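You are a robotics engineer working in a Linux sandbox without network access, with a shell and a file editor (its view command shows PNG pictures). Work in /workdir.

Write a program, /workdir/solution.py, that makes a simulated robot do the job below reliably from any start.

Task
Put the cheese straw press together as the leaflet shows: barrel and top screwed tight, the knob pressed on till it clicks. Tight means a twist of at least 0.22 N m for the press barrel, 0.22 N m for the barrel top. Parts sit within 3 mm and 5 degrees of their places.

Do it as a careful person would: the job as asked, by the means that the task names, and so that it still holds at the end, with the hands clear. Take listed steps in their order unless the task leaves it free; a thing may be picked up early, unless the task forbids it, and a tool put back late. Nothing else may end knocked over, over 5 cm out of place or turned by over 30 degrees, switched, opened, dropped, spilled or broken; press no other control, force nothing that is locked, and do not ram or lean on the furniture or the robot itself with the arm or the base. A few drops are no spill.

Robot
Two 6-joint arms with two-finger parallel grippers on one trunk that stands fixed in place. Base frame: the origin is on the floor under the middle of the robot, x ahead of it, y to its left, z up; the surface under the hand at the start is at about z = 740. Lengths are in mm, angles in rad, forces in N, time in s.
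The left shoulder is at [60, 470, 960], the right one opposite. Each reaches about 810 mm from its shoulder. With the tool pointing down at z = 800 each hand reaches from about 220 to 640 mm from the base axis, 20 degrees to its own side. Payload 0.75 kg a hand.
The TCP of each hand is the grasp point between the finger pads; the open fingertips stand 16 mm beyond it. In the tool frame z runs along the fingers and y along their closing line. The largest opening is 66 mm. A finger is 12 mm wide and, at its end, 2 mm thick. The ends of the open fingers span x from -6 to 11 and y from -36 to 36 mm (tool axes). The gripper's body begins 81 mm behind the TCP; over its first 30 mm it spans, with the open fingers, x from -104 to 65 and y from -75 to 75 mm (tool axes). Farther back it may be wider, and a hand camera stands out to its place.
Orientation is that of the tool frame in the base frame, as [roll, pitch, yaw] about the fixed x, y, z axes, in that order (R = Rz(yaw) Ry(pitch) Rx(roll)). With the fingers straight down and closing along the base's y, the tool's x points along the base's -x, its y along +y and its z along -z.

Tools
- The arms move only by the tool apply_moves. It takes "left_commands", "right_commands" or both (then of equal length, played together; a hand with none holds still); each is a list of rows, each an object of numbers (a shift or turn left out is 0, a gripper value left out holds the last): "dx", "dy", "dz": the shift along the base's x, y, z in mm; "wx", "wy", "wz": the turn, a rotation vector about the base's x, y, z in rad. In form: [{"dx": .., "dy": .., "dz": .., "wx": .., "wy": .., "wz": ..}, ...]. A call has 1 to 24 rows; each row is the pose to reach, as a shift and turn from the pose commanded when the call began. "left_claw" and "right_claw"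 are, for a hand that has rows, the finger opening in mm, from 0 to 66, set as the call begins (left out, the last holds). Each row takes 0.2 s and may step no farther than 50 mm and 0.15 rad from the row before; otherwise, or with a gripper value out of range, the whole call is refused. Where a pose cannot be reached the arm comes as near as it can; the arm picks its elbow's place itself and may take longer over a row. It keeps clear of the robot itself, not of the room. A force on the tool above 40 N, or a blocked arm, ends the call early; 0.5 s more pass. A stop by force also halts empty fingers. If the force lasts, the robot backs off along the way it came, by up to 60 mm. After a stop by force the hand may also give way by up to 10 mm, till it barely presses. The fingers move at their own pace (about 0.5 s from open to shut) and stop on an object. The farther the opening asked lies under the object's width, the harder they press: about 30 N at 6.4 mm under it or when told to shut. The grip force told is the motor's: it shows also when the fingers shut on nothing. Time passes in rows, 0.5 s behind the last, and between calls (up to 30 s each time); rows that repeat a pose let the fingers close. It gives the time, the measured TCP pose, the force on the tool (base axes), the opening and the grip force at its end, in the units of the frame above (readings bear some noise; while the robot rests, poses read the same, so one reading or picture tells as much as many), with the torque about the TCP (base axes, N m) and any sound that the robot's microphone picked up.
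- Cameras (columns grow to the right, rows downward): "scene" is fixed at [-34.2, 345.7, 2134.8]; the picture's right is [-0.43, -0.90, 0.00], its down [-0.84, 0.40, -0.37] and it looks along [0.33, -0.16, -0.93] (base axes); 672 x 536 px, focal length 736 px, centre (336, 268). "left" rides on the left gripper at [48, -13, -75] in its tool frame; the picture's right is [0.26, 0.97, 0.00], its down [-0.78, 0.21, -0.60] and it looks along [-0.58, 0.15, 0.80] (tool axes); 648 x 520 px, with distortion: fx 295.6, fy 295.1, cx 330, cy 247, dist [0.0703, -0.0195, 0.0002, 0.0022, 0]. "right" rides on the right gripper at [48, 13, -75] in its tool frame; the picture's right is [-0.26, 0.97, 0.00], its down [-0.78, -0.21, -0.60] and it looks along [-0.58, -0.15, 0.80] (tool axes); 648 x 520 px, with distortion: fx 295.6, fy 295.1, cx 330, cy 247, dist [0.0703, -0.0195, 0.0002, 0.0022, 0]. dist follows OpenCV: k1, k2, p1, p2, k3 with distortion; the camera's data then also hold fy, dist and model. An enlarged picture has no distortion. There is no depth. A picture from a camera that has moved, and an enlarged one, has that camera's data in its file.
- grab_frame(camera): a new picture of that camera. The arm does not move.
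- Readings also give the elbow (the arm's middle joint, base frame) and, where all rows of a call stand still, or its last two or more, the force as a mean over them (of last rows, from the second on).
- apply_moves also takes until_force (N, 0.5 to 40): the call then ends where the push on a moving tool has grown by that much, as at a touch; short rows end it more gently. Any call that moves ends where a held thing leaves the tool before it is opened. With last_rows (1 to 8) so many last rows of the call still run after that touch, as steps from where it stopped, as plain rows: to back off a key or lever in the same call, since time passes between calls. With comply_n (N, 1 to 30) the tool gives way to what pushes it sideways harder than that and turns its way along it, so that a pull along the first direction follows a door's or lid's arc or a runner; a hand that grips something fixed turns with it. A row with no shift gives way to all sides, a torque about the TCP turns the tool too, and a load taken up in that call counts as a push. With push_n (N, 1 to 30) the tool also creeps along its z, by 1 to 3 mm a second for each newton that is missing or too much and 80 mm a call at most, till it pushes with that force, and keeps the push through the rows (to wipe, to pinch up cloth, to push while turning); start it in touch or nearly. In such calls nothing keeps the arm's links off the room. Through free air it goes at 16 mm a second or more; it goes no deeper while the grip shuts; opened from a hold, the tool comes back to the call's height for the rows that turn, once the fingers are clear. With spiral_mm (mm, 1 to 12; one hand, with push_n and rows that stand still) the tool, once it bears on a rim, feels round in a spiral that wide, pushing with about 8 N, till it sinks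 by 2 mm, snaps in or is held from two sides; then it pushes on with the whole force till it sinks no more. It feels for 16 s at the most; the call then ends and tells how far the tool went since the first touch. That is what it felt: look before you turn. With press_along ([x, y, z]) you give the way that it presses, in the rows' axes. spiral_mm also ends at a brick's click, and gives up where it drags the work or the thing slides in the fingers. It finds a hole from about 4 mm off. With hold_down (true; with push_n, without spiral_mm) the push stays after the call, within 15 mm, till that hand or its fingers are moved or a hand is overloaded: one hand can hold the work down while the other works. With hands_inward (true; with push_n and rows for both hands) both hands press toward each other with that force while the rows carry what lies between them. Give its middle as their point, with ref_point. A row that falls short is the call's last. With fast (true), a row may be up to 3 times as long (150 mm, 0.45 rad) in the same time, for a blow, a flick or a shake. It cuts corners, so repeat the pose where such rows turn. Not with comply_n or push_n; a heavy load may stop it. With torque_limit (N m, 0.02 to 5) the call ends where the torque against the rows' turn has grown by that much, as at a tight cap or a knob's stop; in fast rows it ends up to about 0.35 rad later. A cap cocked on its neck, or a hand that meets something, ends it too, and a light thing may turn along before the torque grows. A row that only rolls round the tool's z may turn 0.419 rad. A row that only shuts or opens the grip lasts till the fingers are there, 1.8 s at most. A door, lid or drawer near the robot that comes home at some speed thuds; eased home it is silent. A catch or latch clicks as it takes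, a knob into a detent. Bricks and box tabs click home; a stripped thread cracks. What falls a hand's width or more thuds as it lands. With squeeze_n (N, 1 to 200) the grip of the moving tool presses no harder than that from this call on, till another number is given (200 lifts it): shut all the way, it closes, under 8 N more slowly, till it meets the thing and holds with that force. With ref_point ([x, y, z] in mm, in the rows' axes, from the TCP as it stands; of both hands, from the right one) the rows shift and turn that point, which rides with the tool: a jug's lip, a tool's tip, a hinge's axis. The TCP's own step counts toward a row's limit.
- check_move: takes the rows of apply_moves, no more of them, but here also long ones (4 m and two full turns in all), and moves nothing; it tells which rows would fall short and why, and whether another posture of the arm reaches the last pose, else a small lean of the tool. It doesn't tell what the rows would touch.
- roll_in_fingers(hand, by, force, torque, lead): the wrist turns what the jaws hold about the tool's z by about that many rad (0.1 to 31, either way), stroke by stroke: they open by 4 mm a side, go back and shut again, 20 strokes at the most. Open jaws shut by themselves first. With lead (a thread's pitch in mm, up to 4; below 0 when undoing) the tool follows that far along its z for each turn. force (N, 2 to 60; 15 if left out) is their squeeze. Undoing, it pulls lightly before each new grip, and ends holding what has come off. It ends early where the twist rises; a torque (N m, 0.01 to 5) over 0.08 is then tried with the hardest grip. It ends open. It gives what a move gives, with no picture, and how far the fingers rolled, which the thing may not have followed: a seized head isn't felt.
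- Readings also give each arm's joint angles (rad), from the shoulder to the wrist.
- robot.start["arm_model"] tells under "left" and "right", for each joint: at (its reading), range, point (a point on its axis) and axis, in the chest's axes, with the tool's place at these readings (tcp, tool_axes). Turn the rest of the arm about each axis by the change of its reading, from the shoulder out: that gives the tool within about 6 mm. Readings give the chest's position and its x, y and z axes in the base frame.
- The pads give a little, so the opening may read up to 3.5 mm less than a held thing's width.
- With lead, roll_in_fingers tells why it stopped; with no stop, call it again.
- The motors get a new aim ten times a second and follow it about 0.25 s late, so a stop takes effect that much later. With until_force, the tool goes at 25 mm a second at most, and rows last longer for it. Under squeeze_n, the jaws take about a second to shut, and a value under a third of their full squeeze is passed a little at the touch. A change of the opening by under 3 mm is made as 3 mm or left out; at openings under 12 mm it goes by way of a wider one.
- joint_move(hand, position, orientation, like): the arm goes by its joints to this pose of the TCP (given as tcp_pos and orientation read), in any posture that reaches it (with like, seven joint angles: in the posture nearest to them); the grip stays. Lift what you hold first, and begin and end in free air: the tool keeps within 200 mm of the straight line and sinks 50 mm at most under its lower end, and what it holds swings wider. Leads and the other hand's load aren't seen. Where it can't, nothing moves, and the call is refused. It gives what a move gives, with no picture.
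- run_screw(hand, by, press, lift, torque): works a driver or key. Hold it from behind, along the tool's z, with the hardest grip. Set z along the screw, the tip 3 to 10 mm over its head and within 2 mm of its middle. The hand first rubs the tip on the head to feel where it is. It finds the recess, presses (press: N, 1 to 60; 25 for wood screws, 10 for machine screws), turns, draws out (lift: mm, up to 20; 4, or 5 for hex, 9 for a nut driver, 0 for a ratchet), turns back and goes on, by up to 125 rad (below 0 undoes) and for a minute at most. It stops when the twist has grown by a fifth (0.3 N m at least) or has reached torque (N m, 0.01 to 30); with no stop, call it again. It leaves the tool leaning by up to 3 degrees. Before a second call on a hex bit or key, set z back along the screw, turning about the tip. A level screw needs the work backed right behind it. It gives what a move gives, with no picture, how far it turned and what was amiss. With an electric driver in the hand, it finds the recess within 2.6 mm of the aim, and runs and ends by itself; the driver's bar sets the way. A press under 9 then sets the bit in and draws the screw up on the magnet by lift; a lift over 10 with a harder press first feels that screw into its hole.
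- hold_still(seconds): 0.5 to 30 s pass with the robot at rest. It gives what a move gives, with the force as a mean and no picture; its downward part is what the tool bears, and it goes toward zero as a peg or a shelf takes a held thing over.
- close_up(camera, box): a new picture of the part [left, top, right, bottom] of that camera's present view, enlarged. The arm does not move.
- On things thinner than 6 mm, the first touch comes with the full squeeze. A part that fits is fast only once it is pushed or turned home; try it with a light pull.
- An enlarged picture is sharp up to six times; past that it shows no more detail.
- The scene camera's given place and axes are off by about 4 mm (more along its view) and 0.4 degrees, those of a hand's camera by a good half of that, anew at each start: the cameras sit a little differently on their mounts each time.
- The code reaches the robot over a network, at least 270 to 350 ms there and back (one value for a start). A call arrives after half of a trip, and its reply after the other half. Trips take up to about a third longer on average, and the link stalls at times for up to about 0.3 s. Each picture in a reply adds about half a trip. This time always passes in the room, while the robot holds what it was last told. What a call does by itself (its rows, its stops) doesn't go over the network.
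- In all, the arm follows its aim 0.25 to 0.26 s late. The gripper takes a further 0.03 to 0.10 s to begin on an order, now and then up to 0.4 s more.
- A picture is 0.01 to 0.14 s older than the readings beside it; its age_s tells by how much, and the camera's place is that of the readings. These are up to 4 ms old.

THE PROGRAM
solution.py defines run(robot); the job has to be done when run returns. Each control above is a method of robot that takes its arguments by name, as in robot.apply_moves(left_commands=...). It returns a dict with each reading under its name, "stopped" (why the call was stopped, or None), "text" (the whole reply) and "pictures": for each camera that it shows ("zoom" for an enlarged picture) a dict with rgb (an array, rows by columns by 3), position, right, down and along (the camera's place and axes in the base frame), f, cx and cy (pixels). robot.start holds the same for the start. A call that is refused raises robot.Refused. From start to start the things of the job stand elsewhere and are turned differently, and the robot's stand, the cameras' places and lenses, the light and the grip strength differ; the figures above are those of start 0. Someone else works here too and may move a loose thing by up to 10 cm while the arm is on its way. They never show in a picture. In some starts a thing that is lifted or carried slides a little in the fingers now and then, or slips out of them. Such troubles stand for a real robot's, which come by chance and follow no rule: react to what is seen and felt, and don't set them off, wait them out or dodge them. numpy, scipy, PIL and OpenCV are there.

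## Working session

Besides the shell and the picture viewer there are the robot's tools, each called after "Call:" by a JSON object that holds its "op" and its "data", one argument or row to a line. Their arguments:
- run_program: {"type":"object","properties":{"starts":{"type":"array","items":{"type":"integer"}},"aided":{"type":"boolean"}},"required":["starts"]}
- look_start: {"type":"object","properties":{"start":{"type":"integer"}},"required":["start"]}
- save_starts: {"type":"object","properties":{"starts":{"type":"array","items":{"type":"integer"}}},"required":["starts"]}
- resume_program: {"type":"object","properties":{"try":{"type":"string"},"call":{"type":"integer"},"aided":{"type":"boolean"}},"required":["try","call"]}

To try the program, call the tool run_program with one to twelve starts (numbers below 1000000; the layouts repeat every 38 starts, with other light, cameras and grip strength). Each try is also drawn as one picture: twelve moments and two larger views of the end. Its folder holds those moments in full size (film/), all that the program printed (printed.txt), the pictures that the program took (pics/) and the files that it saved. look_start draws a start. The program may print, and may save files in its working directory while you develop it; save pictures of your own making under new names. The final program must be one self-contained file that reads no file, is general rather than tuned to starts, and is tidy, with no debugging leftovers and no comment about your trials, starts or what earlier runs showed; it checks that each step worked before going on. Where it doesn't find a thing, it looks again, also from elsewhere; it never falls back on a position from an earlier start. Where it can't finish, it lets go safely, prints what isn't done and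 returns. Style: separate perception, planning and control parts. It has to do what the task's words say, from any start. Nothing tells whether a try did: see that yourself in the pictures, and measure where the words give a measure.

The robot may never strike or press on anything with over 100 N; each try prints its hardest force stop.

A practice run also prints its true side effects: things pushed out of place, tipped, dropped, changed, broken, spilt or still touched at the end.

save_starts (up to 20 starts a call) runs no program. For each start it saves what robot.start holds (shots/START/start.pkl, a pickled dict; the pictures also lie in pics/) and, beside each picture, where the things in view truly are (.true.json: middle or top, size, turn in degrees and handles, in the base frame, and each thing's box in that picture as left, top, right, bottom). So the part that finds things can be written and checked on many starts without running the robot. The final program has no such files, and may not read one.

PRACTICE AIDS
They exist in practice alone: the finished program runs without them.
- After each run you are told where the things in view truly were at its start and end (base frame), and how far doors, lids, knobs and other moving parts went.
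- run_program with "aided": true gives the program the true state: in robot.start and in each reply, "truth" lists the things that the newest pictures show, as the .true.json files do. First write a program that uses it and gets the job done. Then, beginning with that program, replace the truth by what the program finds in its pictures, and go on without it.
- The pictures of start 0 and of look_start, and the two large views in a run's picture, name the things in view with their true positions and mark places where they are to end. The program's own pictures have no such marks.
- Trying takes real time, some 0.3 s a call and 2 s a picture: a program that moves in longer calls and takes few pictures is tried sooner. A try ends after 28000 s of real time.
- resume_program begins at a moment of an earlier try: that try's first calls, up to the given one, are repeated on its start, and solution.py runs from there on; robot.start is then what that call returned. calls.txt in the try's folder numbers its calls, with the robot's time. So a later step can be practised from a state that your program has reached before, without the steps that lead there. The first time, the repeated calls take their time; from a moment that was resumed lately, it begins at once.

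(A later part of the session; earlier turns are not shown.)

```bash
cd /workdir; cat src/60_control.py
```

```text
# ======================================================================================
# Control: the arms
# ======================================================================================

ROW_KEYS = ("dx", "dy", "dz", "wx", "wy", "wz")
STIFFNESS = np.array([43.0, 265.0, 227.0, 10.4, 37.0, 10.4])
JOINT_SCATTER = np.array([0.001, 0.003, 0.002, 0.0015, 0.0015, 0.0015])
AIM_DRIFT = np.array([0.6] * 3 + [0.0015] * 3)
FAST, BRISK, SLOW, CREEP, TURN = (40.0, 0.125), (22.0, 0.08), (8.0, 0.04), (2.0, 0.012), (20.0, 0.14)


class Arm:
    """One arm's readings and its aim, which has to lead the soft joints by their sag and friction."""

    def __init__(self, rig, hand):
        self.rig, self.hand = rig, hand
        self.nominal = Kinematics(rig.robot.start, hand)
        self.kin = Kinematics(rig.robot.start, hand)
        self.held = self.hold = self.resting = None
        self.wide = self.width = 66.0
        self.friction_trim = np.zeros(6)
        self.read(rig.robot.start)
        self.lose_aim()

    def read(self, reply):
        rough = np.array(reply[self.hand + "_joint angles"])[Kinematics.REAL_JOINTS]
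        read = pose(reply[self.hand + "_tcp_pos"], from_rpy(reply[self.hand + "_orientation"]))
        weight = np.array([0.01] * 3 + [1.0] * 3)
        self.joints = rough + np.linalg.lstsq(
            np.vstack([self.nominal.jacobian(rough) * weight[:, None], np.eye(6)]),
            np.concatenate([difference(self.nominal.forward(rough), read) * weight, np.zeros(6)]), rcond=None)[0]
        self.force = np.array(reply.get(self.hand + "_mean force", reply[self.hand + "_ft_force"]))
        self.torque = np.array(reply[self.hand + "_torque"])
        self.opening = reply[self.hand + "_opening"]
        if self.held is not None:
            self.held.frame = self.tool @ self.hold

    @property
    def tool(self):
        return self.kin.forward(self.joints)

    def body(self, joints):
        return np.vstack(arm_balls(self.kin, joints, hand_balls(self.hand, self.opening)))

    def lose_aim(self):
        """After a stop the aim is known only as far as the readings tell."""
        self.aim = self.joints + self.lead(self.joints, np.zeros(6))
        self.doubt = np.diag([12.0] * 3 + [0.03] * 3) ** 2

    def lead(self, joints, direction):
        """How far the aim has to lie ahead of joints that move in this direction."""
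        load = self.kin.weight_torques(joints)
        sag = np.array([0.0, -0.005 - 0.0026 * load[1], -0.0055, -0.012 * load[3], 0.0015 - 0.011 * load[4], 0.0])
        friction = np.array([0.0025, 0.006 + 0.002 * abs(load[1]), 0.0075, 0.0028, 0.0036, 0.0028])
        return sag + (friction + self.friction_trim) * direction

    def strain(self, joints, force, point=None):
        """The further lead with which the tool pushes with a force (N) at a point."""
        return self.kin.jacobian(joints, point)[:3].T @ np.asarray(force, float) / 1000.0 / STIFFNESS

    def send(self, aims, claw=None):
        """Play aims as rows, with more rows where a step is too long."""
        poses = [self.nominal.forward(self.aim)]
        steps = [self.aim]
        for aim in aims:
            step = difference(poses[-1], self.nominal.forward(aim))
            count = int(max(norm(step[:3]) / 47.0, norm(step[3:]) / 0.145)) + 1
            steps += list(np.linspace(steps[-1], aim, count + 1)[1:])
            poses += [self.nominal.forward(q) for q in steps[-count:]]
        options = {} if claw is None else {self.hand + "_claw": float(np.clip(claw, 0.0, 66.0))}
        for first in range(0, len(steps) - 1, 24):
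            rows = [dict(zip(ROW_KEYS, map(float, difference(poses[first], p)))) for p in poses[first + 1:first + 25]]
            self.command("apply_moves", steps[first + len(rows)], **{self.hand + "_commands": rows}, **options)

    def command(self, tool, aim, **arguments):
        """Make a call that is to end at an aim, and check that it got there."""
        reply = self.rig.call(tool, **arguments)
        if reply["stopped"] or "out of reach" in reply["text"]:
            self.lose_aim()
            if "now the measured one" in reply["text"]:
                self.aim = self.joints.copy()
            raise Trouble("the %s hand was stopped: %s" % (self.hand, reply["stopped"] or "a row fell short"))
        self.aim = aim

    def pace_path(self, path, pace):
        """Joints along a path, one for each row, gathering and losing speed gently."""
        poses = [self.nominal.forward(q) for q in path]
        steps = [difference(a, b) for a, b in zip(poses, poses[1:])]
        cost = [max(norm(s[:3]) / pace[0], norm(s[3:]) / pace[1], np.abs(b - a).max() / (1.5 * pace[1]), 1e-6)
                for s, a, b in zip(steps, path, path[1:])]
        along = np.concatenate([[0.0], np.cumsum(cost)])
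        for count in itertools.count(1):
            speeds = np.minimum(1.0, np.minimum(0.5 * np.arange(1, count + 1), 0.3 * np.arange(count, 0, -1)))
            if speeds.sum() >= along[-1]:
                marks = np.cumsum(speeds) * along[-1] / speeds.sum()
                return np.array([np.interp(marks, along, column) for column in np.array(path).T]).T

    def follow(self, path, pace=FAST, claw=None, rest=2, free=True, push=None):
        """Take the joints along a path from where they are; in free air, learn from where they end."""
        begin = self.joints
        rows = self.pace_path([begin] + list(path), pace)
        direction, turning_point, aims = np.zeros(6), begin.copy(), []
        for joints in rows:
            moved = joints - turning_point
            fresh = np.abs(moved) > 0.0015
            direction[fresh] = np.sign(moved[fresh])
            turning_point[fresh] = joints[fresh]
            aims.append(joints + self.lead(joints, direction) + (0.0 if push is None else self.strain(joints, push)))
        self.send(aims + aims[-1:] * rest, claw)
        if free and rest > 0:
            if norm((self.kin.forward(rows[-1]) - self.tool)[:3, 3]) > 8.0 and norm(self.force) > 16.0:
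                raise Trouble("the %s hand has met something" % self.hand)
            self.learn(rows[-1] - self.joints, direction, np.ptp(np.vstack([begin, rows]), axis=0))

    def traverse(self, path, claw):
        """Follow a route; rows cannot be relied on where the wrist is nearly straight, so go by the joints there."""
        straight = [k for k, joints in enumerate(path[:-1]) if abs(joints[4]) < STRAIGHT_WRIST]
        if straight:
            self.follow(path[:straight[0]], claw=claw, rest=0)
            path = path[straight[0]:]
            with contextlib.suppress(self.rig.robot.Refused):
                beyond = straight[-1] + 1 - straight[0]
                aim = path[beyond] + self.lead(path[beyond], np.sign(path[beyond] - self.joints))
                tool = self.nominal.forward(aim)
                self.command("joint_move", aim, hand=self.hand, position=tool[:3, 3].tolist(), orientation=to_rpy(tool),
                             like=np.insert(aim, 2, 0.0).tolist())
                path = path[beyond:]
        self.follow(path, claw=claw, rest=3)

    def learn(self, shortfall, direction, travel):
        """Book what the joints fell short by on the aim, and a little of it on their friction."""
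        self.doubt += np.diag(AIM_DRIFT * (0.15 + min(travel.max() / 0.3, 1.0))) ** 2
        jacobian = self.nominal.jacobian(self.joints)
        inverted = np.linalg.pinv(jacobian, 1e-5)
        doubt = inverted @ self.doubt @ inverted.T
        gain = doubt @ np.linalg.inv(doubt + np.diag(np.where(travel > 0.012, JOINT_SCATTER, 4.0 * JOINT_SCATTER)) ** 2)
        self.aim = self.aim - gain @ shortfall
        self.doubt = jacobian @ (doubt - gain @ doubt) @ jacobian.T
        left_over = np.clip(shortfall - gain @ shortfall, -0.004, 0.004)
        self.friction_trim = np.clip(self.friction_trim + 0.2 * (travel > 0.012) * direction * left_over, -0.002, 0.004)

    def joints_for(self, tool, near):
        joints = self.kin.solve(tool, near)
        if joints is None:
            raise Trouble("the place is beyond the %s hand's reach" % self.hand)
        return joints

    def straight(self, *goals):
        """Joints along straight ways from pose to pose."""
        path = [self.joints]
        for goal in goals:
            piece = straight_path(self.kin, path[-1], goal)
            if piece is None:
                raise Trouble("the %s hand cannot go straight on from here" % self.hand)
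            path += piece
        return path[1:]

    def glide(self, goal, pace=BRISK, **options):
        self.follow(self.straight(goal), pace, **options)

    def line_up(self, goal, way, tolerance=0.8):
        """Come to a pose along a way, again from a little back until the readings agree with it."""
        self.follow(self.straight(shifted(goal, -12.0 * way), goal), BRISK)
        for _ in range(3):
            error = (goal - self.tool)[:3, 3]
            if norm(np.cross(error, way)) < tolerance and abs(error @ way) < 2.0:
                break
            self.doubt += np.diag(1.5 * AIM_DRIFT) ** 2
            self.follow(self.straight(shifted(goal, -10.0 * way), goal), SLOW)

    def advance(self, goal, way, beyond=0.0, pace=SLOW):
        """Go on to a pose, aiming beyond it, where something may be in the way; tells by how much it fell short."""
        self.glide(shifted(goal, beyond * way), pace, free=False)
        return float((goal - self.tool)[:3, 3] @ way)

    def bear_down(self, goals, force):
        """Play poses, one a row, while the push downwards goes over to a force (N) as it is read."""
        joints = self.joints
        slack = self.aim - joints - self.lead(joints, np.zeros(6))
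        unit_push = self.strain(joints, -UP)
        jacobian = self.kin.jacobian(joints)
        present = jacobian[2] @ slack / (jacobian[2] @ unit_push)
        wanted = present + force - self.force[2]
        aims = []
        for goal, push in zip(goals, np.linspace(present, wanted, len(goals) + 1)[1:]):
            joints = self.joints_for(shifted(goal, UP * (self.tool[2, 3] - goal[2, 3])), joints)
            aims.append(joints + self.lead(joints, np.zeros(6)) + push * unit_push)
        self.send(aims + aims[-1:] * 2)

    def feel_in(self, goal):
        """Feel round for the way down to a pose, pressing lightly; tells whether the tool got lower."""
        for radius in (1.5, 2.5, 3.5, 4.5):
            level = shifted(goal, UP * (self.tool[2, 3] - goal[2, 3]))
            circle = [shifted(level, radius * heading(turn)) for turn in np.linspace(0.0, 2 * math.pi, 9)]
            self.follow(self.straight(*circle, level), CREEP, free=False, push=-3.0 * UP)
            if self.advance(goal, -UP, 2.0) < 3.0:
                return True
        return False

    def back_off(self, way, length):
        """Go straight along a way, as much of the length as the arm can."""
        for share in (1.0, 0.7, 0.4, 0.2):
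            path = straight_path(self.kin, self.joints, shifted(self.tool, share * length * way))
            if path is not None and path[-1][2] > min(0.3, self.joints[2] - 0.05):
                return self.follow(path, BRISK, rest=1)

    def set_claw(self, opening):
        """Open or shut the fingers while the arm stays where it is, without strain."""
        rows = 3 + int(abs(self.opening - opening) / 25.0)
        self.send([self.joints + self.lead(self.joints, np.zeros(6))] * rows, opening)

    def grip(self, width):
        """Shut the fingers; tells whether they met something of this width."""
        self.set_claw(0.0)
        for _ in range(2):
            if self.opening > width + 1.5:
                self.set_claw(0.0)
        return width - 4.5 < self.opening < width + 2.0

    def let_go(self):
        self.held = None
        self.set_claw(self.wide)
        if self.opening < self.wide - 3.0:
            self.set_claw(self.wide)


class Rig:
    """The link to the robot: its arms, its cameras and its microphone."""

    def __init__(self, robot):
        self.robot = robot
        self.arms = {hand: Arm(self, hand) for hand in HANDS}
        self.scene_error = np.eye(4)
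        self.reply = robot.start
        self.wood = {}
        self.sounds = []

    def call(self, tool, **arguments):
        self.reply = getattr(self.robot, tool)(**arguments)
        for arm in self.arms.values():
            arm.read(self.reply)
        self.sounds += [line for line in self.reply["text"].splitlines() if line.startswith("heard")]
        return self.reply

    def camera_frame(self, camera):
        if camera == "scene":
            return picture_pose(self.robot.start["pictures"]["scene"]) @ self.scene_error
        return self.arms[camera].tool @ self.arms[camera].kin.mount

    def look(self, camera, points=None, margin=0.0):
        """A picture, enlarged to take in just these points and a margin (mm) round them."""
        lens = self.robot.start["pictures"][camera]
        if points is None:
            picture = undistorted(self.robot.grab_frame(camera=camera)["pictures"][camera])
        else:
            box = zoom_box(lens, transform(inverse(self.camera_frame(camera)), np.atleast_2d(points)), margin)
            picture = self.robot.close_up(camera=camera, box=box)["pictures"]["zoom"]
        if camera == "scene":
            view = View(picture, camera)
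            view.frame = view.read_frame @ self.scene_error
        else:
            arm = self.arms[camera]
            view = View(picture, camera, arm.nominal, arm.joints)
            place_view(view, arm.kin)
            cover_fingers(view, arm.opening)
        view.wood = self.wood.get(camera)
        return view
```

```bash
cd /workdir; cat dev/lg.sh; cat dev/live.py
```

```text
#!/bin/bash
# lg.sh RUN START from to [regex-to-drop]
awk -v a=${3:-0} -v b=${4:-99999} '$1>=a && $1<=b' /workdir/runs/$1_start$2/log.txt | grep -Ev "${5:-line_up|twist .* -> -?0\.0}" | sed -E 's/ +/ /g; s/\[ /[/g; s/ 0\.[0-9]s$//' | cut -c1-${W:-150}
"""Dev harness: src + cached calibration + comparisons with truth."""
import sys,glob,pickle,time,os,traceback
for _f in sorted(glob.glob('/workdir/src/*.py')): exec(compile(open(_f).read(),_f,'exec'))
np.set_printoptions(precision=1,suppress=True,linewidth=220)
_run=run; _print=print; TR={}; ST={}; CACHE=True
_log=open('log.txt','w',buffering=1) if '/runs/' in os.getcwd() else sys.stdout
def log(*a): _print('%4.0f #%d'%(ST.get('t',0),ST.get('n',0)),*a,file=_log)
def print(*a):
    if _log is sys.stdout: return _print(*a)
    log('>>>',*a)
    if 'is in place' not in str(a[0]): _print('%4.0f'%ST.get('t',0),*[str(x).replace('; the commanded pose is now the measured one','') for x in a])
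def key(S): return '%.1f_%.1f'%(S['left_tcp_pos'][0],S['pictures']['scene']['position'][0])
class Spy:
    def __init__(s,r): s.r=r; s.start=r.start; s.Refused=r.Refused
    def __getattr__(s,n):
        f=getattr(s.r,n)
        def g(**k):
            if n=='joint_move': log('  joint_move',k['hand'],np.array(k['like']))
            try: r=f(**k)
            except s.Refused as e: print('REFUSED',n,e); raise
            ST['n']=ST.get('n',0)+1; ST['t']=r.get('time',ST.get('t',0))
            if 'truth' in r and r['pictures']: ST['now']={t['name'].split()[-1]:t for t in r['truth']}; TR.update(ST['now'])
            ex=[l for l in r['text'].split('\n') if l.startswith('heard') or 'out of reach' in l]
            if ex or r.get('stopped'): log('   !!',ex,(r.get('stopped') or '')[:70],r.get('left_tcp_pos'),r.get('right_tcp_pos'))
            return r
        return g
def vs(part):
    t=ST.get('now',{}).get(part.name)
    if t is None: return ''
    return 'err %s tilt %.1f/%s'%(part.middle-t['centre'],math.degrees(part.tilt),t['tilt'])
def snap(tag,fit):
    if not fit.views: return
    v=fit.views[0]; im=v.rgb.copy(); P,T,W=outline(v,fit.part,fit.part.shape.size/20,fit.screens)
    for x in v.project(P)+fit.slips[0]: cv2.circle(im,tuple((x*16).round().astype(int)),14,(0,255,0),-1,cv2.LINE_AA,4)
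    cv2.imwrite('f%03d_%s_%s.jpg'%(ST.get('n',0),tag,fit.part.name),im[...,::-1])
def _vstate(v):
    d=dict(v.__dict__,_shades={},_grain={}); d['rgb']=cv2.imencode('.jpg',v.rgb,[1,97,cv2.IMWRITE_JPEG_SAMPLING_FACTOR,cv2.IMWRITE_JPEG_SAMPLING_FACTOR_444])[1]; return d
def _vset(v,d): v.__dict__.update(d); v.rgb=cv2.imdecode(d['rgb'],1)
View.__getstate__=_vstate; View.__setstate__=_vset
def _shape(n): return SHAPES[n]
Shape.__reduce__=lambda s:(_shape,(s.name,))
def keep(name,a,k):
    os.makedirs('fits',exist_ok=True); nm=a[0].name if hasattr(a[0],'name') else 'x'
    pickle.dump((name,a,k,ST.get('now')),open('fits/%03d_%s_%s.pkl'%(ST.get('n',0),name,nm),'wb'))
def wrapf(name):
    f=globals()[name]
    def g(*a,**k):
        if _log is not sys.stdout: keep(name,a,k)
        t=time.process_time(); r=f(*a,**k)
        if _log is sys.stdout: return r
        if r is None: log(name,a[0].name,'None',ST.get('now',{}).get(a[0].name,{}).get('centre'),a[0].middle)
        else: log(name,r.part.name,'%.2f/%.2f'%(r.score,merit(r)),r.part.frame[:3,3],vs(r.part),'%.1fs'%(time.process_time()-t)); snap(name,r)
        return r
    globals()[name]=g
for _n in ('refit','fit_upright','fit_on_axis','fit_held'): wrapf(_n)
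_st=is_still_there
def is_still_there(part,view,screens):
    keep('still',(part,view,screens),{}); fit=Fit(part,[view],pose_spread(2.0,0.05,0.05),screens).settle(ROUGH_REACHES[4:]); r=_st(part,view,screens)
    log('  still',part.name,r,'%.2f'%merit(fit),fit.part.at(part.shape.bulk)-part.at(part.shape.bulk)); return r
_fp=find_parts
def find_parts(names,views,world,area=None):
    r=_fp(names,views,world,area); log('find',names,' '.join('%s %.2f %s %.0f;'%(n,merit(f),f.part.middle.round(),math.degrees(f.part.tilt)) for n,f in r.items())); return r
def wrapm(cls,name,after=None,before=None):
    f=getattr(cls,name)
    def g(s,*a,**k):
        if before: before(s,*a)
        t=time.process_time(); r=f(s,*a,**k)
        if after: after(s,r,time.process_time()-t,*a)
        return r
    setattr(cls,name,g)
def state(a): return 'F %s Mz %.2f op %.1f'%(a.force,a.torque[2],a.opening)
wrapm(Arm,'line_up',lambda s,r,t,goal,*a:log('  line_up',s.hand,(s.tool-goal)[:3,3],state(s)))
wrapm(Arm,'advance',lambda s,r,t,goal,*a:log('  advance',s.hand,'z %.0f'%goal[2,3],(s.tool-goal)[:3,3],np.array(a[1:2]),state(s)))
wrapm(Arm,'grip',lambda s,r,t,w:log('  grip',s.hand,r,s.opening,w,'N',s.rig.reply[s.hand+'_finger_force']))
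wrapm(Arm,'feel_in',lambda s,r,t,w:log('  feel_in',r))
wrapm(Press,'twist',lambda s,r,t,tool,a,b,p:log('  twist %.1f push %.0f -> %.2f'%(b,p,r),(s.arm.tool-tool)[:3,3],state(s.arm)))
wrapm(Press,'push_home',lambda s,r,t,f:log('  push_home',s.clicked))
wrapm(Cell,'measure_hold',lambda s,r,t,a:log('  hold',a.hand,transform(inverse(a.hold),PAD),'lean %.1f'%math.degrees(angle_between(a.hold[:3,2],-UP))))
def _plan(name):
    def after(s,r,t,part,*a): log(name,part.name,None if r is None else '%s %.1f %s %s'%(r.arm.hand,r.cost,np.array(r.notes['kind']),r.before),'%.1fs'%t)
    wrapm(Cell,name,after)
_plan('plan_fitting_grasp'); _plan('plan_any_grasp'); _plan('plan_moving_grasp')
for _n in ('look_closely','stand','lay_down','hand_over','shift_aside','recover'): wrapm(Cell,_n,before=lambda s,*a,_n=_n:log(_n))
def errors_of(k):
    a=inverse(k.read_stand)@k.stand; b=inverse(k.read_mount)@k.mount
    return np.r_[k.offset,a[:3,3],rotation_vector(a),b[:3,3],rotation_vector(b)]
_cal=Cell.calibrate
def _calibrate(s):
    p='/workdir/dev/cal/%s.pkl'%key(s.rig.robot.start)
    if CACHE and os.path.exists(p):
        c=pickle.load(open(p,'rb'))
        for a in s.arms: a.kin.set_errors(c[a.hand])
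        s.rig.scene_error=c['scene']; s.place_leaflet(c['page'])
    else:
        _cal(s); pickle.dump(dict({a.hand:errors_of(a.kin) for a in s.arms},scene=s.rig.scene_error,page=s.page),open(p,'wb'))
Cell.calibrate=_calibrate
def run(robot):
    try: _run(Spy(robot))
    except Exception: print(traceback.format_exc())
    import resource; print('cpu %.0f calls %d MB %d'%(time.process_time(),ST['n'],resource.getrusage(0).ru_maxrss/1024))
```

```bash
cd /workdir; dev/lg.sh 040 54 640 690 | cut -c1-230 | tail -50
```

```text
 641 #277 advance left z 1006 [-0.1 0. -0.8] [] F [6.5 -6.5 1.4] Mz 0.00 op 8.7
 644 #278 advance left z 976 [-0.5 0.3 0.4] [] F [6.2 -5.9 1. ] Mz -0.02 op 8.7
 646 #279 advance left z 946 [-0.9 0.4 -0.8] [] F [0.5 -0.2 1.6] Mz -0.04 op 8.7
 648 #280 advance left z 916 [-1.3 0.7 -0.5] [] F [1. -0.6 1.5] Mz -0.02 op 8.7
 651 #281 advance left z 894 [0.4 -0.2 3.4] [2.] F [2.8 -2. 13.7] Mz -0.02 op 8.7
 653 #282 advance left z 894 [1.4 -1.1 2.9] [6.4] F [2.2 -1.9 16.4] Mz -0.01 op 8.7
 658 #286 fit_upright barrel 0.61/0.61 [425.6 115.3 762.7] err [4.6 -3.5 -2.3] tilt 0.2/0
 658 #286 fit_upright barrel 0.62/0.62 [425.6 115.3 762.7] err [4.6 -3.6 -2.3] tilt 0.1/0
 658 #286 fit_on_axis plunger 0.79/0.45 [425. 115.3 755.4] err [3.9 -2.5 0.4] tilt 0.1/0
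 658 #286 >>> The plunger is in place.
 658 #286 plan_fitting_grasp yoke left 2.5 [0. 9.5 0. ] [-0.4 0.3 1.9 0.3 1.1 -0.7]
 664 #288 refit yoke 0.42/0.42 [401.7 551.9 750.6] err [7.7 -1.6 2.6] tilt 5.4/16
 664 #288 plan_fitting_grasp yoke left 0.8 [0. 9.5 0. ] [-0.3 0.3 2. 0.1 0.9 -0.5]
 669 #291 still yoke True 0.45 [-0. -0.1 -2.7]
 672 #292 advance left z 769 [-2.9 -0. -0.9] [] F [-1.4 0.3 1.6] Mz -0.02 op 65.7
 674 #293 grip left False 0.0 59.8 N 25.6
 674 #293 >>> Trouble with the yoke: the fingers shut to 0 mm on the yoke.
 674 #293 recover
 686 #299 fit_upright barrel 0.62/0.62 [425.6 115. 762.9] err [4.7 -3.9 -2.1] tilt 0.1/0
 686 #299 fit_upright barrel 0.52/0.52 [424.4 116.2 763.8] err [3.4 -2.8 -1.2] tilt 0.0/0
 686 #299 fit_on_axis yoke 0.26/0.21 [428.2 112.4 837.7] err [33. -464.6 97.7] tilt 1.4/0
 686 #299 plan_fitting_grasp yoke left 1.4 [0. 9.5 0. ] [-0.3 0.3 2. 0.1 0.9 -0.5]
```

```bash
cd /workdir; dev/lg.sh 040 54 686 730 | cut -c1-230 | tail -30; ls runs/040_start54/f28[89]* runs/040_start54/f29* runs/040_start54/f30*; grep -n "yoke" runs/040_start54/log.txt | head -20
```

```text
 686 #299 fit_upright barrel 0.62/0.62 [425.6 115. 762.9] err [4.7 -3.9 -2.1] tilt 0.1/0
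 686 #299 fit_upright barrel 0.52/0.52 [424.4 116.2 763.8] err [3.4 -2.8 -1.2] tilt 0.0/0
 686 #299 fit_on_axis yoke 0.26/0.21 [428.2 112.4 837.7] err [33. -464.6 97.7] tilt 1.4/0
 686 #299 plan_fitting_grasp yoke left 1.4 [0. 9.5 0. ] [-0.3 0.3 2. 0.1 0.9 -0.5]
 692 #301 refit yoke 0.57/0.57 [402.7 574.5 738.9] err [7.7 -2.6 -1.1] tilt 0.5/0
 692 #301 plan_fitting_grasp yoke left 4.2 [0. 9.5 0. ] [-0.3 0.3 2. -0. 0.9 0.6]
 692 #301 plan_fitting_grasp yoke left 4.2 [0. 9.5 0. ] [-0.3 0.3 2. -0. 0.9 0.6]
 697 #303 refit yoke 0.55/0.55 [402.2 575.4 738.7] err [7.2 -1.7 -1.3] tilt 0.6/0
 697 #303 plan_fitting_grasp yoke left 3.8 [0. 9.5 0. ] [-0.3 0.3 2. -0. 0.9 0.6]
 700 #305 still yoke True 0.61 [-0. -0.5 -0.3]
 703 #306 advance left z 757 [0.9 0.8 1.2] [] F [0.9 0.6 1.6] Mz 0.01 op 66.0
 705 #307 grip left True 58.6 59.8 N 33.5
 711 #310 fit_held yoke 0.65/0.65 [422.6 180.7 939. ] err [4.7 -3.3 -1. ] tilt 0.9/1
 711 #310 hold left [2. 0.8 10.5] lean 0.7
 711 #311 fit_upright barrel 0.59/0.59 [425.5 115.6 763.2] err [4.5 -3.4 -1.8] tilt 0.1/0
 726 #317 advance left z 885 [0.1 0.5 -0. ] [] F [0.4 -1.4 1.6] Mz 0.00 op 58.6
 728 #318 advance left z 872 [0.6 0.1 -0.2] [2.] F [-0.2 0.4 6.8] Mz 0.02 op 58.6
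runs/040_start54/f288_refit_yoke.jpg
runs/040_start54/f299_fit_on_axis_yoke.jpg
runs/040_start54/f299_fit_upright_barrel.jpg
runs/040_start54/f301_refit_yoke.jpg
runs/040_start54/f303_refit_yoke.jpg
1: 208 #80 find ['ring', 'die', 'barrel', 'plunger', 'yoke', 'top', 'collar', 'knob'] knob 0.74 [312. -94. 764.] 0; top 0.67 [365.  29. 748.] 1; ring 0.66 [432. 105. 756.] 0; collar 0.65 [ 596. -262.  753.] 88; plunger 0.61 [ 469. -217.  832.] 0; die 0.61 [522. 211. 744.] 0; barrel 0.60 [601. 285. 765.] 87; yoke 0.53 [399. 550. 760.] 16;
176: 658 #286 plan_fitting_grasp yoke left 2.5 [0.  9.5 0. ] [-0.4  0.3  1.9  0.3  1.1 -0.7] 0.0s
177: 664 #288 refit yoke 0.42/0.42 [401.7 551.9 750.6] err [ 7.7 -1.6  2.6] tilt 5.4/16 0.4s
178: 664 #288 plan_fitting_grasp yoke left 0.8 [0.  9.5 0. ] [-0.3  0.3  2.   0.1  0.9 -0.5] 0.0s
180: 669 #291   still yoke True 0.45 [-0.  -0.1 -2.7]
183: 674 #293 >>> Trouble with the yoke: the fingers shut to 0 mm on the yoke.
187: 686 #299 fit_on_axis yoke 0.26/0.21 [428.2 112.4 837.7] err [  33.  -464.6   97.7] tilt 1.4/0 0.2s
188: 686 #299 plan_fitting_grasp yoke left 1.4 [0.  9.5 0. ] [-0.3  0.3  2.   0.1  0.9 -0.5] 0.0s
189: 692 #301 refit yoke 0.57/0.57 [402.7 574.5 738.9] err [ 7.7 -2.6 -1.1] tilt 0.5/0 0.3s
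190: 692 #301 plan_fitting_grasp yoke left 4.2 [0.  9.5 0. ] [-0.3  0.3  2.  -0.   0.9  0.6] 0.0s
191: 692 #301 plan_fitting_grasp yoke left 4.2 [0.  9.5 0. ] [-0.3  0.3  2.  -0.   0.9  0.6] 0.0s
192: 697 #303 refit yoke 0.55/0.55 [402.2 575.4 738.7] err [ 7.2 -1.7 -1.3] tilt 0.6/0 0.3s
193: 697 #303 plan_fitting_grasp yoke left 3.8 [0.  9.5 0. ] [-0.3  0.3  2.  -0.   0.9  0.6] 0.0s
195: 700 #305   still yoke True 0.61 [-0.  -0.5 -0.3]
198: 711 #310 fit_held yoke 0.65/0.65 [422.6 180.7 939. ] err [ 4.7 -3.3 -1. ] tilt 0.9/1 0.0s
206: 736 #322 fit_on_axis yoke 0.62/0.62 [426.  115.1 851.9] err [ 5.  -3.9 -1.1] tilt 0.6/0 0.1s
207: 736 #322 >>> The yoke is in place.
```

```bash
cd /workdir; cat src/45_finding.py
```

```text
# ======================================================================================
# Perception: finding the table, the boards and the parts
# ======================================================================================

MAP_STEP = 4.0
GOOD_FIT, SURE_FIT, POOR_FIT = 0.55, 0.48, 0.3
ROUGH_REACHES = (4.0, 4.0, 3.0, 3.0, 2.0, 2.0, 1.4, 1.0, 0.7, 0.5)


def ramp(values, none, full):
    return np.clip((values - none) / (full - none), 0.0, 1.0)


def tint(shades, colour):
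    """How much shades, taken relative to the table's wood, look like a colour."""
    light, red, blue = np.moveaxis(shades, -1, 0)
    if colour == "wood":
        return ramp(np.hypot(red, blue), 0.22, 0.12)
    if colour == "copper":
        return ramp(red, 0.1, 0.25) * ramp(red, 1.0, 0.8) * ramp(blue, 0.17, 0.07) * ramp(red + blue, -0.05, 0.1)
    if colour == "red":
        return ramp(red, 0.3, 0.6) * ramp(blue + 0.2 * red, 0.12, 0.24)
    if colour == "brass":
        return ramp(blue, -0.08, -0.2) * ramp(red + blue, 0.1, -0.05)
    grey = ramp(0.75 * blue - 0.65 * red, 0.05, 0.2) * ramp(red, 0.08, 0.0)
    return grey * {"white": ramp(light, -0.35, 0.05), "black": ramp(light, -0.15, -0.4), "steel": 1.0}[colour]


def table_grid(height, low=(160.0, -700.0), high=(900.0, 1000.0), step=MAP_STEP):
    x, y = np.meshgrid(np.arange(low[0], high[0], step), np.arange(low[1], high[1], step), indexing="ij")
    return np.stack([x, y, np.full(x.shape, height)], axis=-1)


def shades_at(view, points, blur):
    level = level_for(blur * view.scale_at(points.reshape(-1, 3).mean(axis=0)))
    return sample(view.shades(level), view.project(points) / 2.0 ** level)


def wood_shades(views):
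    """The shades of the table's wood, as each camera shows them."""
    grid = table_grid(TABLE_Z, (300.0, -300.0), (700.0, 640.0), 12.0)
    samples = {}
    for view in views:
        samples.setdefault(view.camera, []).append(shades_at(view, grid, 2.0)[view.sees(grid)])
    return {camera: np.median(np.concatenate(found), axis=0) for camera, found in samples.items()}


def table_map(views, grid, measure, behind=None):
    """The mean over the views of a measure of their shades, on a level grid, and where none sees it."""
    total, count = np.zeros(grid.shape[:2]), np.zeros(grid.shape[:2])
    for view in views:
        seen = view.sees(grid)
        if behind is not None:
            seen &= behind(view.eye + (grid - view.eye) * (view.eye[2] - TABLE_Z) / (view.eye[2] - grid[0, 0, 2]))
        if seen.any():
            level = level_for(2.0 * view.scale_at(grid[seen].mean(axis=0)))
            total[seen] += measure(sample(view.shades(level), view.project(grid) / 2.0 ** level)[seen] - view.wood)
            count += seen
    return (total / np.maximum(count, 1.0)).astype(np.float32), count == 0


def find_table(views):
    """The near right and far left corners of what there is to use of the table: where its wood ends."""
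    grid = table_grid(TABLE_Z)
    wood, unseen = table_map(views, grid, lambda shades: tint(shades, "wood"))
    votes = np.where(unseen, -0.05, wood - 0.5)
    x, y = grid[:, 0, 0], grid[0, :, 1]
    across = np.cumsum(votes[x > 300.0].sum(axis=0))
    right, left = y[across[y < 0.0].argmin()], y[across.argmax()]
    front = x[np.cumsum(votes[:, (y > right) & (y < left)].sum(axis=1))[x < 400.0].argmin()]
    return np.array([front, right]), np.array([x[-1], left])


def find_boards(views, world):
    """Rectangles of the boards' size that are paler and yellower than the table round them."""
    grid = table_grid(TABLE_Z + BOARD_SIZE[2])
    pale, unseen = table_map(views, grid, lambda shades: np.clip(
        shades[..., 0] - 2.0 * (shades[..., 1] + shades[..., 2]), -0.6, 0.6) * tint(shades, "wood"))
    pale[unseen] = 0.0
    slopes = [np.clip(cv2.Sobel(pale, cv2.CV_32F, *order, scale=0.125), -0.05, 0.05) for order in ((0, 1), (1, 0))]
    offsets = table_grid(0.0, (-200.0, -200.0), (201.0, 201.0))
    turns = np.radians(np.arange(0.0, 180.0, 1.5))
    best, best_turn = np.zeros(pale.shape, np.float32), np.zeros(pale.shape)
    for turn in turns:
        inside = ramp(Block(pose(axes=rot_z(turn)), BOARD_SIZE + 100.0 * UP).distance(offsets), 4.0, -4.0)
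        kernels = np.gradient(inside.astype(np.float32))
        score = sum(cv2.filter2D(slope, -1, kernel, borderType=cv2.BORDER_CONSTANT) for slope, kernel in zip(slopes, kernels))
        best_turn[score > best] = turn
        best = np.maximum(best, score)
    boards = []
    best[~world.on_table(grid, 60.0)] = 0.0
    while best.max() > 5.0 and len(boards) < 2:
        spot = np.unravel_index(best.argmax(), best.shape)
        boards.append(Block(pose(grid[spot] - UP * BOARD_SIZE[2] / 2.0, rot_z(best_turn[spot])), BOARD_SIZE))
        best[boards[-1].distance(grid) < 115.0] = 0.0
    return boards


def colour_spots(views, world, shape, height, area):
    """Places on a level grid where a patch of the part's colour and size stands out, the clearest first."""
    grid = table_grid(height, *area)
    share, _ = table_map(views, grid, lambda shades: tint(shades, shape.colour), lambda behind: world.on_table(behind, 6.0))
    blur = max(shape.radius / 1.5, shape.span / 2.2) / MAP_STEP
    patch = cv2.GaussianBlur(share, (0, 0), blur) - 0.7 * cv2.GaussianBlur(share, (0, 0), 2.5 * blur)
    peaks = (patch == cv2.dilate(patch, np.ones((9, 9)))) & (patch > max(0.03, 0.2 * patch.max()))
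    return grid[peaks][np.argsort(-patch[peaks])]


def lying_poses(shape, tilt, spot, floor):
    """The ways in which a part can lie at this tilt with its coloured middle over a spot."""
    if abs(math.sin(tilt)) > 0.1:
        turns = np.linspace(0.0, 2 * math.pi, int(max(10.0, 0.8 * shape.size)), endpoint=False)
    else:
        turns = np.linspace(0.0, math.pi, 1 if shape.wings is None else 18, endpoint=False)
    for turn in turns:
        axes = rot_z(turn) @ rot_y(tilt)
        foot = spot - axes[:, 2] * shape.bulk
        yield pose([foot[0], foot[1], floor - (shape.rims @ axes[2]).min()], axes)


def best_views(views, points, count):
    """The views that show some points best, from as many different places as there are."""
    centre = points.mean(axis=0)
    worth = np.array([view.sees(points).mean() ** 2 * min(view.scale_at(centre), 2.5) ** 0.5 for view in views])
    chosen = []
    while len(chosen) < count and worth.max() > 0.1:
        chosen.append(views[worth.argmax()])
        worth *= [norm(view.eye - chosen[-1].eye) > 5.0 for view in views]
    return chosen


def likeness(part, views, shifts, blur, screens=()):
    """How well the edges and the colour in the views go with a part, for each of some shifts."""
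    edges, colours, length, count = np.zeros(len(shifts)), np.zeros(len(shifts)), 0.0, 0
    for view in views:
        points, tangents, weights = outline(view, part, part.shape.size / 7.0, screens)
        faces = transform(part.frame, part.shape.faces(transform(inverse(part.frame), view.eye)))
        faces = faces[view.sees(faces, screens)]
        if len(points):
            across = in_picture(view, points, tangents)[1]
            level = level_for(blur * view.scale_at(part.middle))
            grain = sample(view.grain(level), view.project(points + shifts[:, None]) / 2.0 ** level, cv2.BORDER_CONSTANT)
            edges += (grain[..., 0] * (across[:, 0] ** 2 - across[:, 1] ** 2)
                      + grain[..., 1] * 2.0 * across[:, 0] * across[:, 1]) @ weights
            length += weights.sum()
        if len(faces):
            colours += tint(shades_at(view, faces + shifts[:, None], 0.7) - view.wood, part.shape.colour).sum(axis=1)
            count += len(faces)
    return edges / (length + 12.0), (colours + 3.0) / (count + 4.0)


def level_shifts(reach, step):
    return np.array([(x, y, 0.0) for x in np.arange(-reach, reach + 0.1, step) for y in np.arange(-reach, reach + 0.1, step)])


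def slide_onto(part, views, shifts, blur, screens=()):
    """The part at that shift which goes best with the views, and how well it does."""
    edges, colours = likeness(part, views, shifts, blur, screens)
    worth = edges + 0.25 * colours
    return float(worth.max()), Part(part.shape, shifted(part.frame, shifts[worth.argmax()]))


def merit(fit):
    """How sure a fit is, from 0 to about 1, by its edges and its colour."""
    colour = likeness(fit.part, fit.views, np.zeros((1, 3)), 1.0, fit.screens)[1][0]
    needed = 0.25 if fit.part.shape.colour == "steel" else 0.6
    return fit.score * (0.4 + 0.6 * min(1.0, colour / needed))


def fits_at(shape, spot, tilts, views, world, screens=()):
    """Fits of a part near a spot, from the most promising ways for it to lie."""
    around = spot + np.array(list(itertools.product((-1.0, 0.0, 1.0), repeat=3))) * [0.6 * shape.size, 0.6 * shape.size, 10.0]
    views = best_views(views, around, 5)
    reach = 9.0 if shape.height < 100.0 and shape.wings is None else 24.0
    shifts = level_shifts(9.0 if shape.name == "plunger" else reach, 3.0)
    for tilt in tilts if views else ():
        guesses = sorted((slide_onto(Part(shape, frame), views[:3], shifts, 2.5, screens) + (floor,)
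                          for floor in world.floors(spot, 8.0 + 2.0 * shape.size * abs(math.sin(tilt)))
                          for frame in lying_poses(shape, tilt, spot, floor)), key=lambda guess: -guess[0])
        guesses = [guess for guess in guesses if not world.is_sunk(guess[1])]
        tried = []
        for worth, part, floor in guesses:
            if worth < max(0.25, 0.75 * guesses[0][0]) or len(tried) == 3:
                break
            if all(floor != other or norm(difference(frame, part.frame)[3:]) > 0.5 for frame, other in tried):
                tried.append((part.frame, floor))
                yield Fit(part, views, pose_spread(5.0, 0.15, 0.15), screens, floor=floor).settle(ROUGH_REACHES)


def evidence(fit):
    """Of fits to one thing, the true one explains the most edges and lies within the pictures; most things stand."""
    axis = np.linspace(fit.part.at(0.0), fit.part.at(fit.part.shape.height), 8)
    within = max((view.inside(view.project(axis)).mean() for view in fit.views), default=0.0)
    return fit.seen ** 0.3 * (merit(fit) - 0.2) * (1.2 if fit.part.tilt < 0.4 else 1.0) * (0.2 + 0.8 * within)


def polished(fit, tries=6):
    """The best of some fits that begin a little aside of a given one."""
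    random, shape = np.random.default_rng(0), fit.part.shape
    spread = pose_spread(3.0, 0.1, 0.1)
    for _ in range(tries):
        pivot = pose(fit.part.at(shape.bulk))
        jolt = nudge(random.normal(size=6) * ([0.8] * 3 + [2.0 / shape.size] * 3))
        other = Fit(Part(shape, pivot @ jolt @ inverse(pivot) @ fit.part.frame), fit.views, spread, fit.screens, floor=fit.floor)
        fit = max(fit, other.settle(ROUGH_REACHES[-5:]), key=lambda each: each.score)
    return fit


def best_fit(fits):
    best = max(fits, key=evidence, default=None)
    return polished(best) if best is not None and 0.2 < merit(best) < 0.62 else best


def overlaps(part, others):
    core = np.array([part.at(part.shape.bulk)])
    return any(other.distance(core)[0] < 0.0 for other in others)


def find_parts(names, views, world, area=None):
    """The best fit for each of the named parts that the views show, no two in one place."""
    area = area or (world.table_low - 20.0, world.table_high)
    taken = [part for part in world.parts.values() if part.frame is not None and part.name not in names]
    found = []
    for shape in (SHAPES[name] for name in names):
        searches = [[(spot, tilts) for spot in colour_spots(views, world, shape, TABLE_Z + height, area)[:6]]
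                    for height, tilts in ([(100.0, shape.rests[:2]), (28.0, shape.rests)] if shape.name == "barrel"
                                          else [(17.0, shape.rests)])]
        for spot, tilts in filter(None, itertools.chain(*itertools.zip_longest(*searches))):
            fit = best_fit(fit for fit in fits_at(shape, spot, tilts, views, world) if not overlaps(fit.part, taken))
            if fit is not None:
                found.append(fit)
                if merit(fit) > GOOD_FIT:
                    break
    result = {}
    for fit in sorted(found, key=merit, reverse=True):
        if fit.part.name not in result and merit(fit) > POOR_FIT and not overlaps(fit.part, taken):
            result[fit.part.name] = fit
            taken.append(fit.part)
    return result


def star_height(frame, view, heights):
    """The height on a die's axis about which the view is most like a six-pointed star, and how much so."""
    turns = np.arange(48) * math.pi / 24.0
    circles = np.arange(5.0, 8.6, 0.7)[:, None, None] * np.stack([np.cos(turns), np.sin(turns), 0.0 * turns], axis=1)
    aside = unit(np.cross(transform(inverse(frame), view.eye), UP))

    def starriness(height, off):
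        shades = shades_at(view, transform(frame, circles + height * UP + off * aside), 0.3).mean(axis=0)
        waves = np.sum(np.abs(np.fft.rfft(shades, axis=0)) ** 2, axis=1)
        return waves[6] / (waves[2:12].sum() + 0.3)

    worth, height = max((starriness(height, off), height) for height in heights for off in (-1.2, -0.6, 0.0, 0.6, 1.2))
    return height, worth


def finished(fit):
    return fit.settle((0.5, 0.35, 0.35), fit.part.shape.size / 25.0)


def lowered(fit, world):
    """One view hardly tells how high the end of a lying rod is: with nothing under it, it is on the floor."""
    part = fit.part
    rod = np.linspace(part.at(0.0), part.at(part.shape.height), 12)
    edge = world.board_gap(rod)
    if edge.min() < 12.0 and edge.max() > -12.0 or any(other.distance(rod).min() < 20.0 for other in fit.screens):
        return fit
    axis = part.frame[:3, 2]
    axes = turn_onto(axis, unit(axis * [1.0, 1.0, 0.0]) + UP / math.tan(part.shape.lying)) @ part.frame[:3, :3]
    guess = slide_onto(Part(part.shape, pose(part.at(0.0), axes)), fit.views, level_shifts(3.0, 1.5), 1.5, fit.screens)[1]
    return Fit(guess, fit.views, pose_spread(3.0, 0.005, 0.1), fit.screens, floor=fit.floor).settle(ROUGH_REACHES)


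def refit(part, views, world, screens=()):
    """A closer fit of a loose part that is about where it was; None if the views do not show it there."""
    lowest = part.rims[:, 2].min()
    floor = min(world.floors(part.middle, 1e3), key=lambda z: abs(z - lowest)) if lowest < TABLE_Z + 22.0 else None
    again = Fit(part, views, pose_spread(5.0, 0.1, 0.1), screens, floor=floor).settle(ROUGH_REACHES)
    fits = [again, *fits_at(part.shape, part.at(part.shape.bulk), part.shape.rests, views, world, screens)]
    fit = best_fit([fit for fit in fits if not world.is_sunk(fit.part)] or fits)
    if merit(fit) < 0.28 or (fit.score < 0.42 and norm(fit.part.middle - part.middle) > 6.0):
        return None
    if part.name == "plunger" and fit.part.tilt > 1.0 and abs(fit.part.tilt - part.shape.lying) > 0.03:
        fit = lowered(fit, world)
    if part.name == "die":
        height, worth = star_height(fit.part.frame, views[-1], np.arange(-4.0, 17.0))
        if worth > 0.25 and height > part.shape.height / 2.0:
            fit = Fit(Part(part.shape, fit.part.turned_over), views, pose_spread(1.0, 0.03), screens, floor=fit.floor)
    return finished(fit)


def is_still_there(part, view, screens):
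    fit = Fit(part, [view], pose_spread(2.0, 0.05, 0.05), screens).settle(ROUGH_REACHES[4:])
    return merit(fit) > 0.28 and norm(fit.part.at(part.shape.bulk) - part.at(part.shape.bulk)) < 5.0


def fit_upright(part, view, screens, reach, rise=0.7, lean=0.003):
    """The fit of a part that stands within a reach of its pose, about as high and as straight."""
    found = part
    for far, step in ((reach, 3.0), (6.0, 1.5)) if reach > 20.0 else ((reach, 1.5),):
        moved = [Part(screen.shape, shifted(screen.frame, found.middle - part.middle)) for screen in screens]
        found = slide_onto(found, [view], level_shifts(far, step), step, moved)[1]
    return finished(Fit(found, [view], pose_spread([2.0, 2.0, rise], lean, 0.05), moved).settle(ROUGH_REACHES[3:]))


def fit_on_axis(shape, foot, heights, view, screens):
    """The fit of a part that stands over a point, at about one of some heights."""
    guesses = [slide_onto(Part(shape, frame), [view], level_shifts(1.5, 1.5), 1.5, screens)
               for height in heights for frame in lying_poses(shape, 0.0, foot, foot[2] + height)]
    fits = [Fit(part, [view], pose_spread([1.5, 1.5, 4.0], 0.04, 0.1), screens).settle(ROUGH_REACHES[3:])
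            for _, part in sorted(guesses, key=lambda guess: -guess[0])[:2]]
    return finished(max(fits, key=lambda fit: fit.score))


def fit_held(part, view):
    """The fit of a part in the fingers, where it may have slid, or swung about the line between the pads."""
    def worth(each):
        return each.score - min(0.15, 0.012 * norm(each.part.middle - part.middle) + 0.2 * angle_between(
            each.part.frame[:3, 2], part.frame[:3, 2]))

    axes, pad = view.tool[:3, :3], transform(view.tool, PAD)
    spread = pose_spread([2.0, 0.7, 2.0], [0.015, 0.05], 0.03, axes)
    fit = Fit(part, [view], spread, pivot=pad).settle(ROUGH_REACHES[4:])
    if fit.score < 0.55:
        length, axis = 12.0 + 0.2 * part.shape.height, part.frame[:3, 2]
        shifts = table_grid(0.0, (-12.0, -length), (12.1, length), 1.5).reshape(-1, 3)[:, :2] @ [np.cross(axes[:, 1], axis), axis]
        for swings in (np.linspace(-0.2, 0.2, 9), np.linspace(-1.3, 1.3, 45)):
            guesses = [slide_onto(Part(part.shape, pose(pad, rotation(axes[:, 1] * swing)) @ shifted(part.frame, -pad)),
                                  [view], shifts, 1.0) for swing in swings]
            for _, guess in sorted(guesses, key=lambda guess: -guess[0])[:3]:
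                other = Fit(guess, [view], spread, pivot=pad).settle(ROUGH_REACHES[4:])
                if other.seen > 0.3 * fit.seen and worth(other) > worth(fit):
                    fit = other
            if fit.score > 0.45:
                break
    return finished(fit)


def least_seen(views, world, hint, tried):
    """The place on the table where another look is most needed, near a hint if there is one."""
    grid = table_grid(TABLE_Z + 15.0, world.table_low + 30.0, (760.0, world.table_high[1] - 30.0), 20.0)
    seen = np.zeros(grid.shape[:2], np.float32)
    for view in views:
        seen += view.sees(grid) * (0.6 if view.camera == "scene" else 1.0)
    need = cv2.GaussianBlur(0.3 ** seen * (world.leaflet.distance(grid) > 0.0), (0, 0), 2.5)
    for spot in tried:
        need = need * (1.0 - 0.95 * np.exp(-np.sum((grid - spot)[..., :2] ** 2, axis=-1) / 110.0 ** 2))
    centre, spread = ((450.0, 200.0), 600.0) if hint is None else (hint[:2], 250.0)
    need = need / (1.0 + np.sum((grid[..., :2] - centre) ** 2, axis=-1) / spread ** 2)
    return grid[np.unravel_index(need.argmax(), need.shape)]
```

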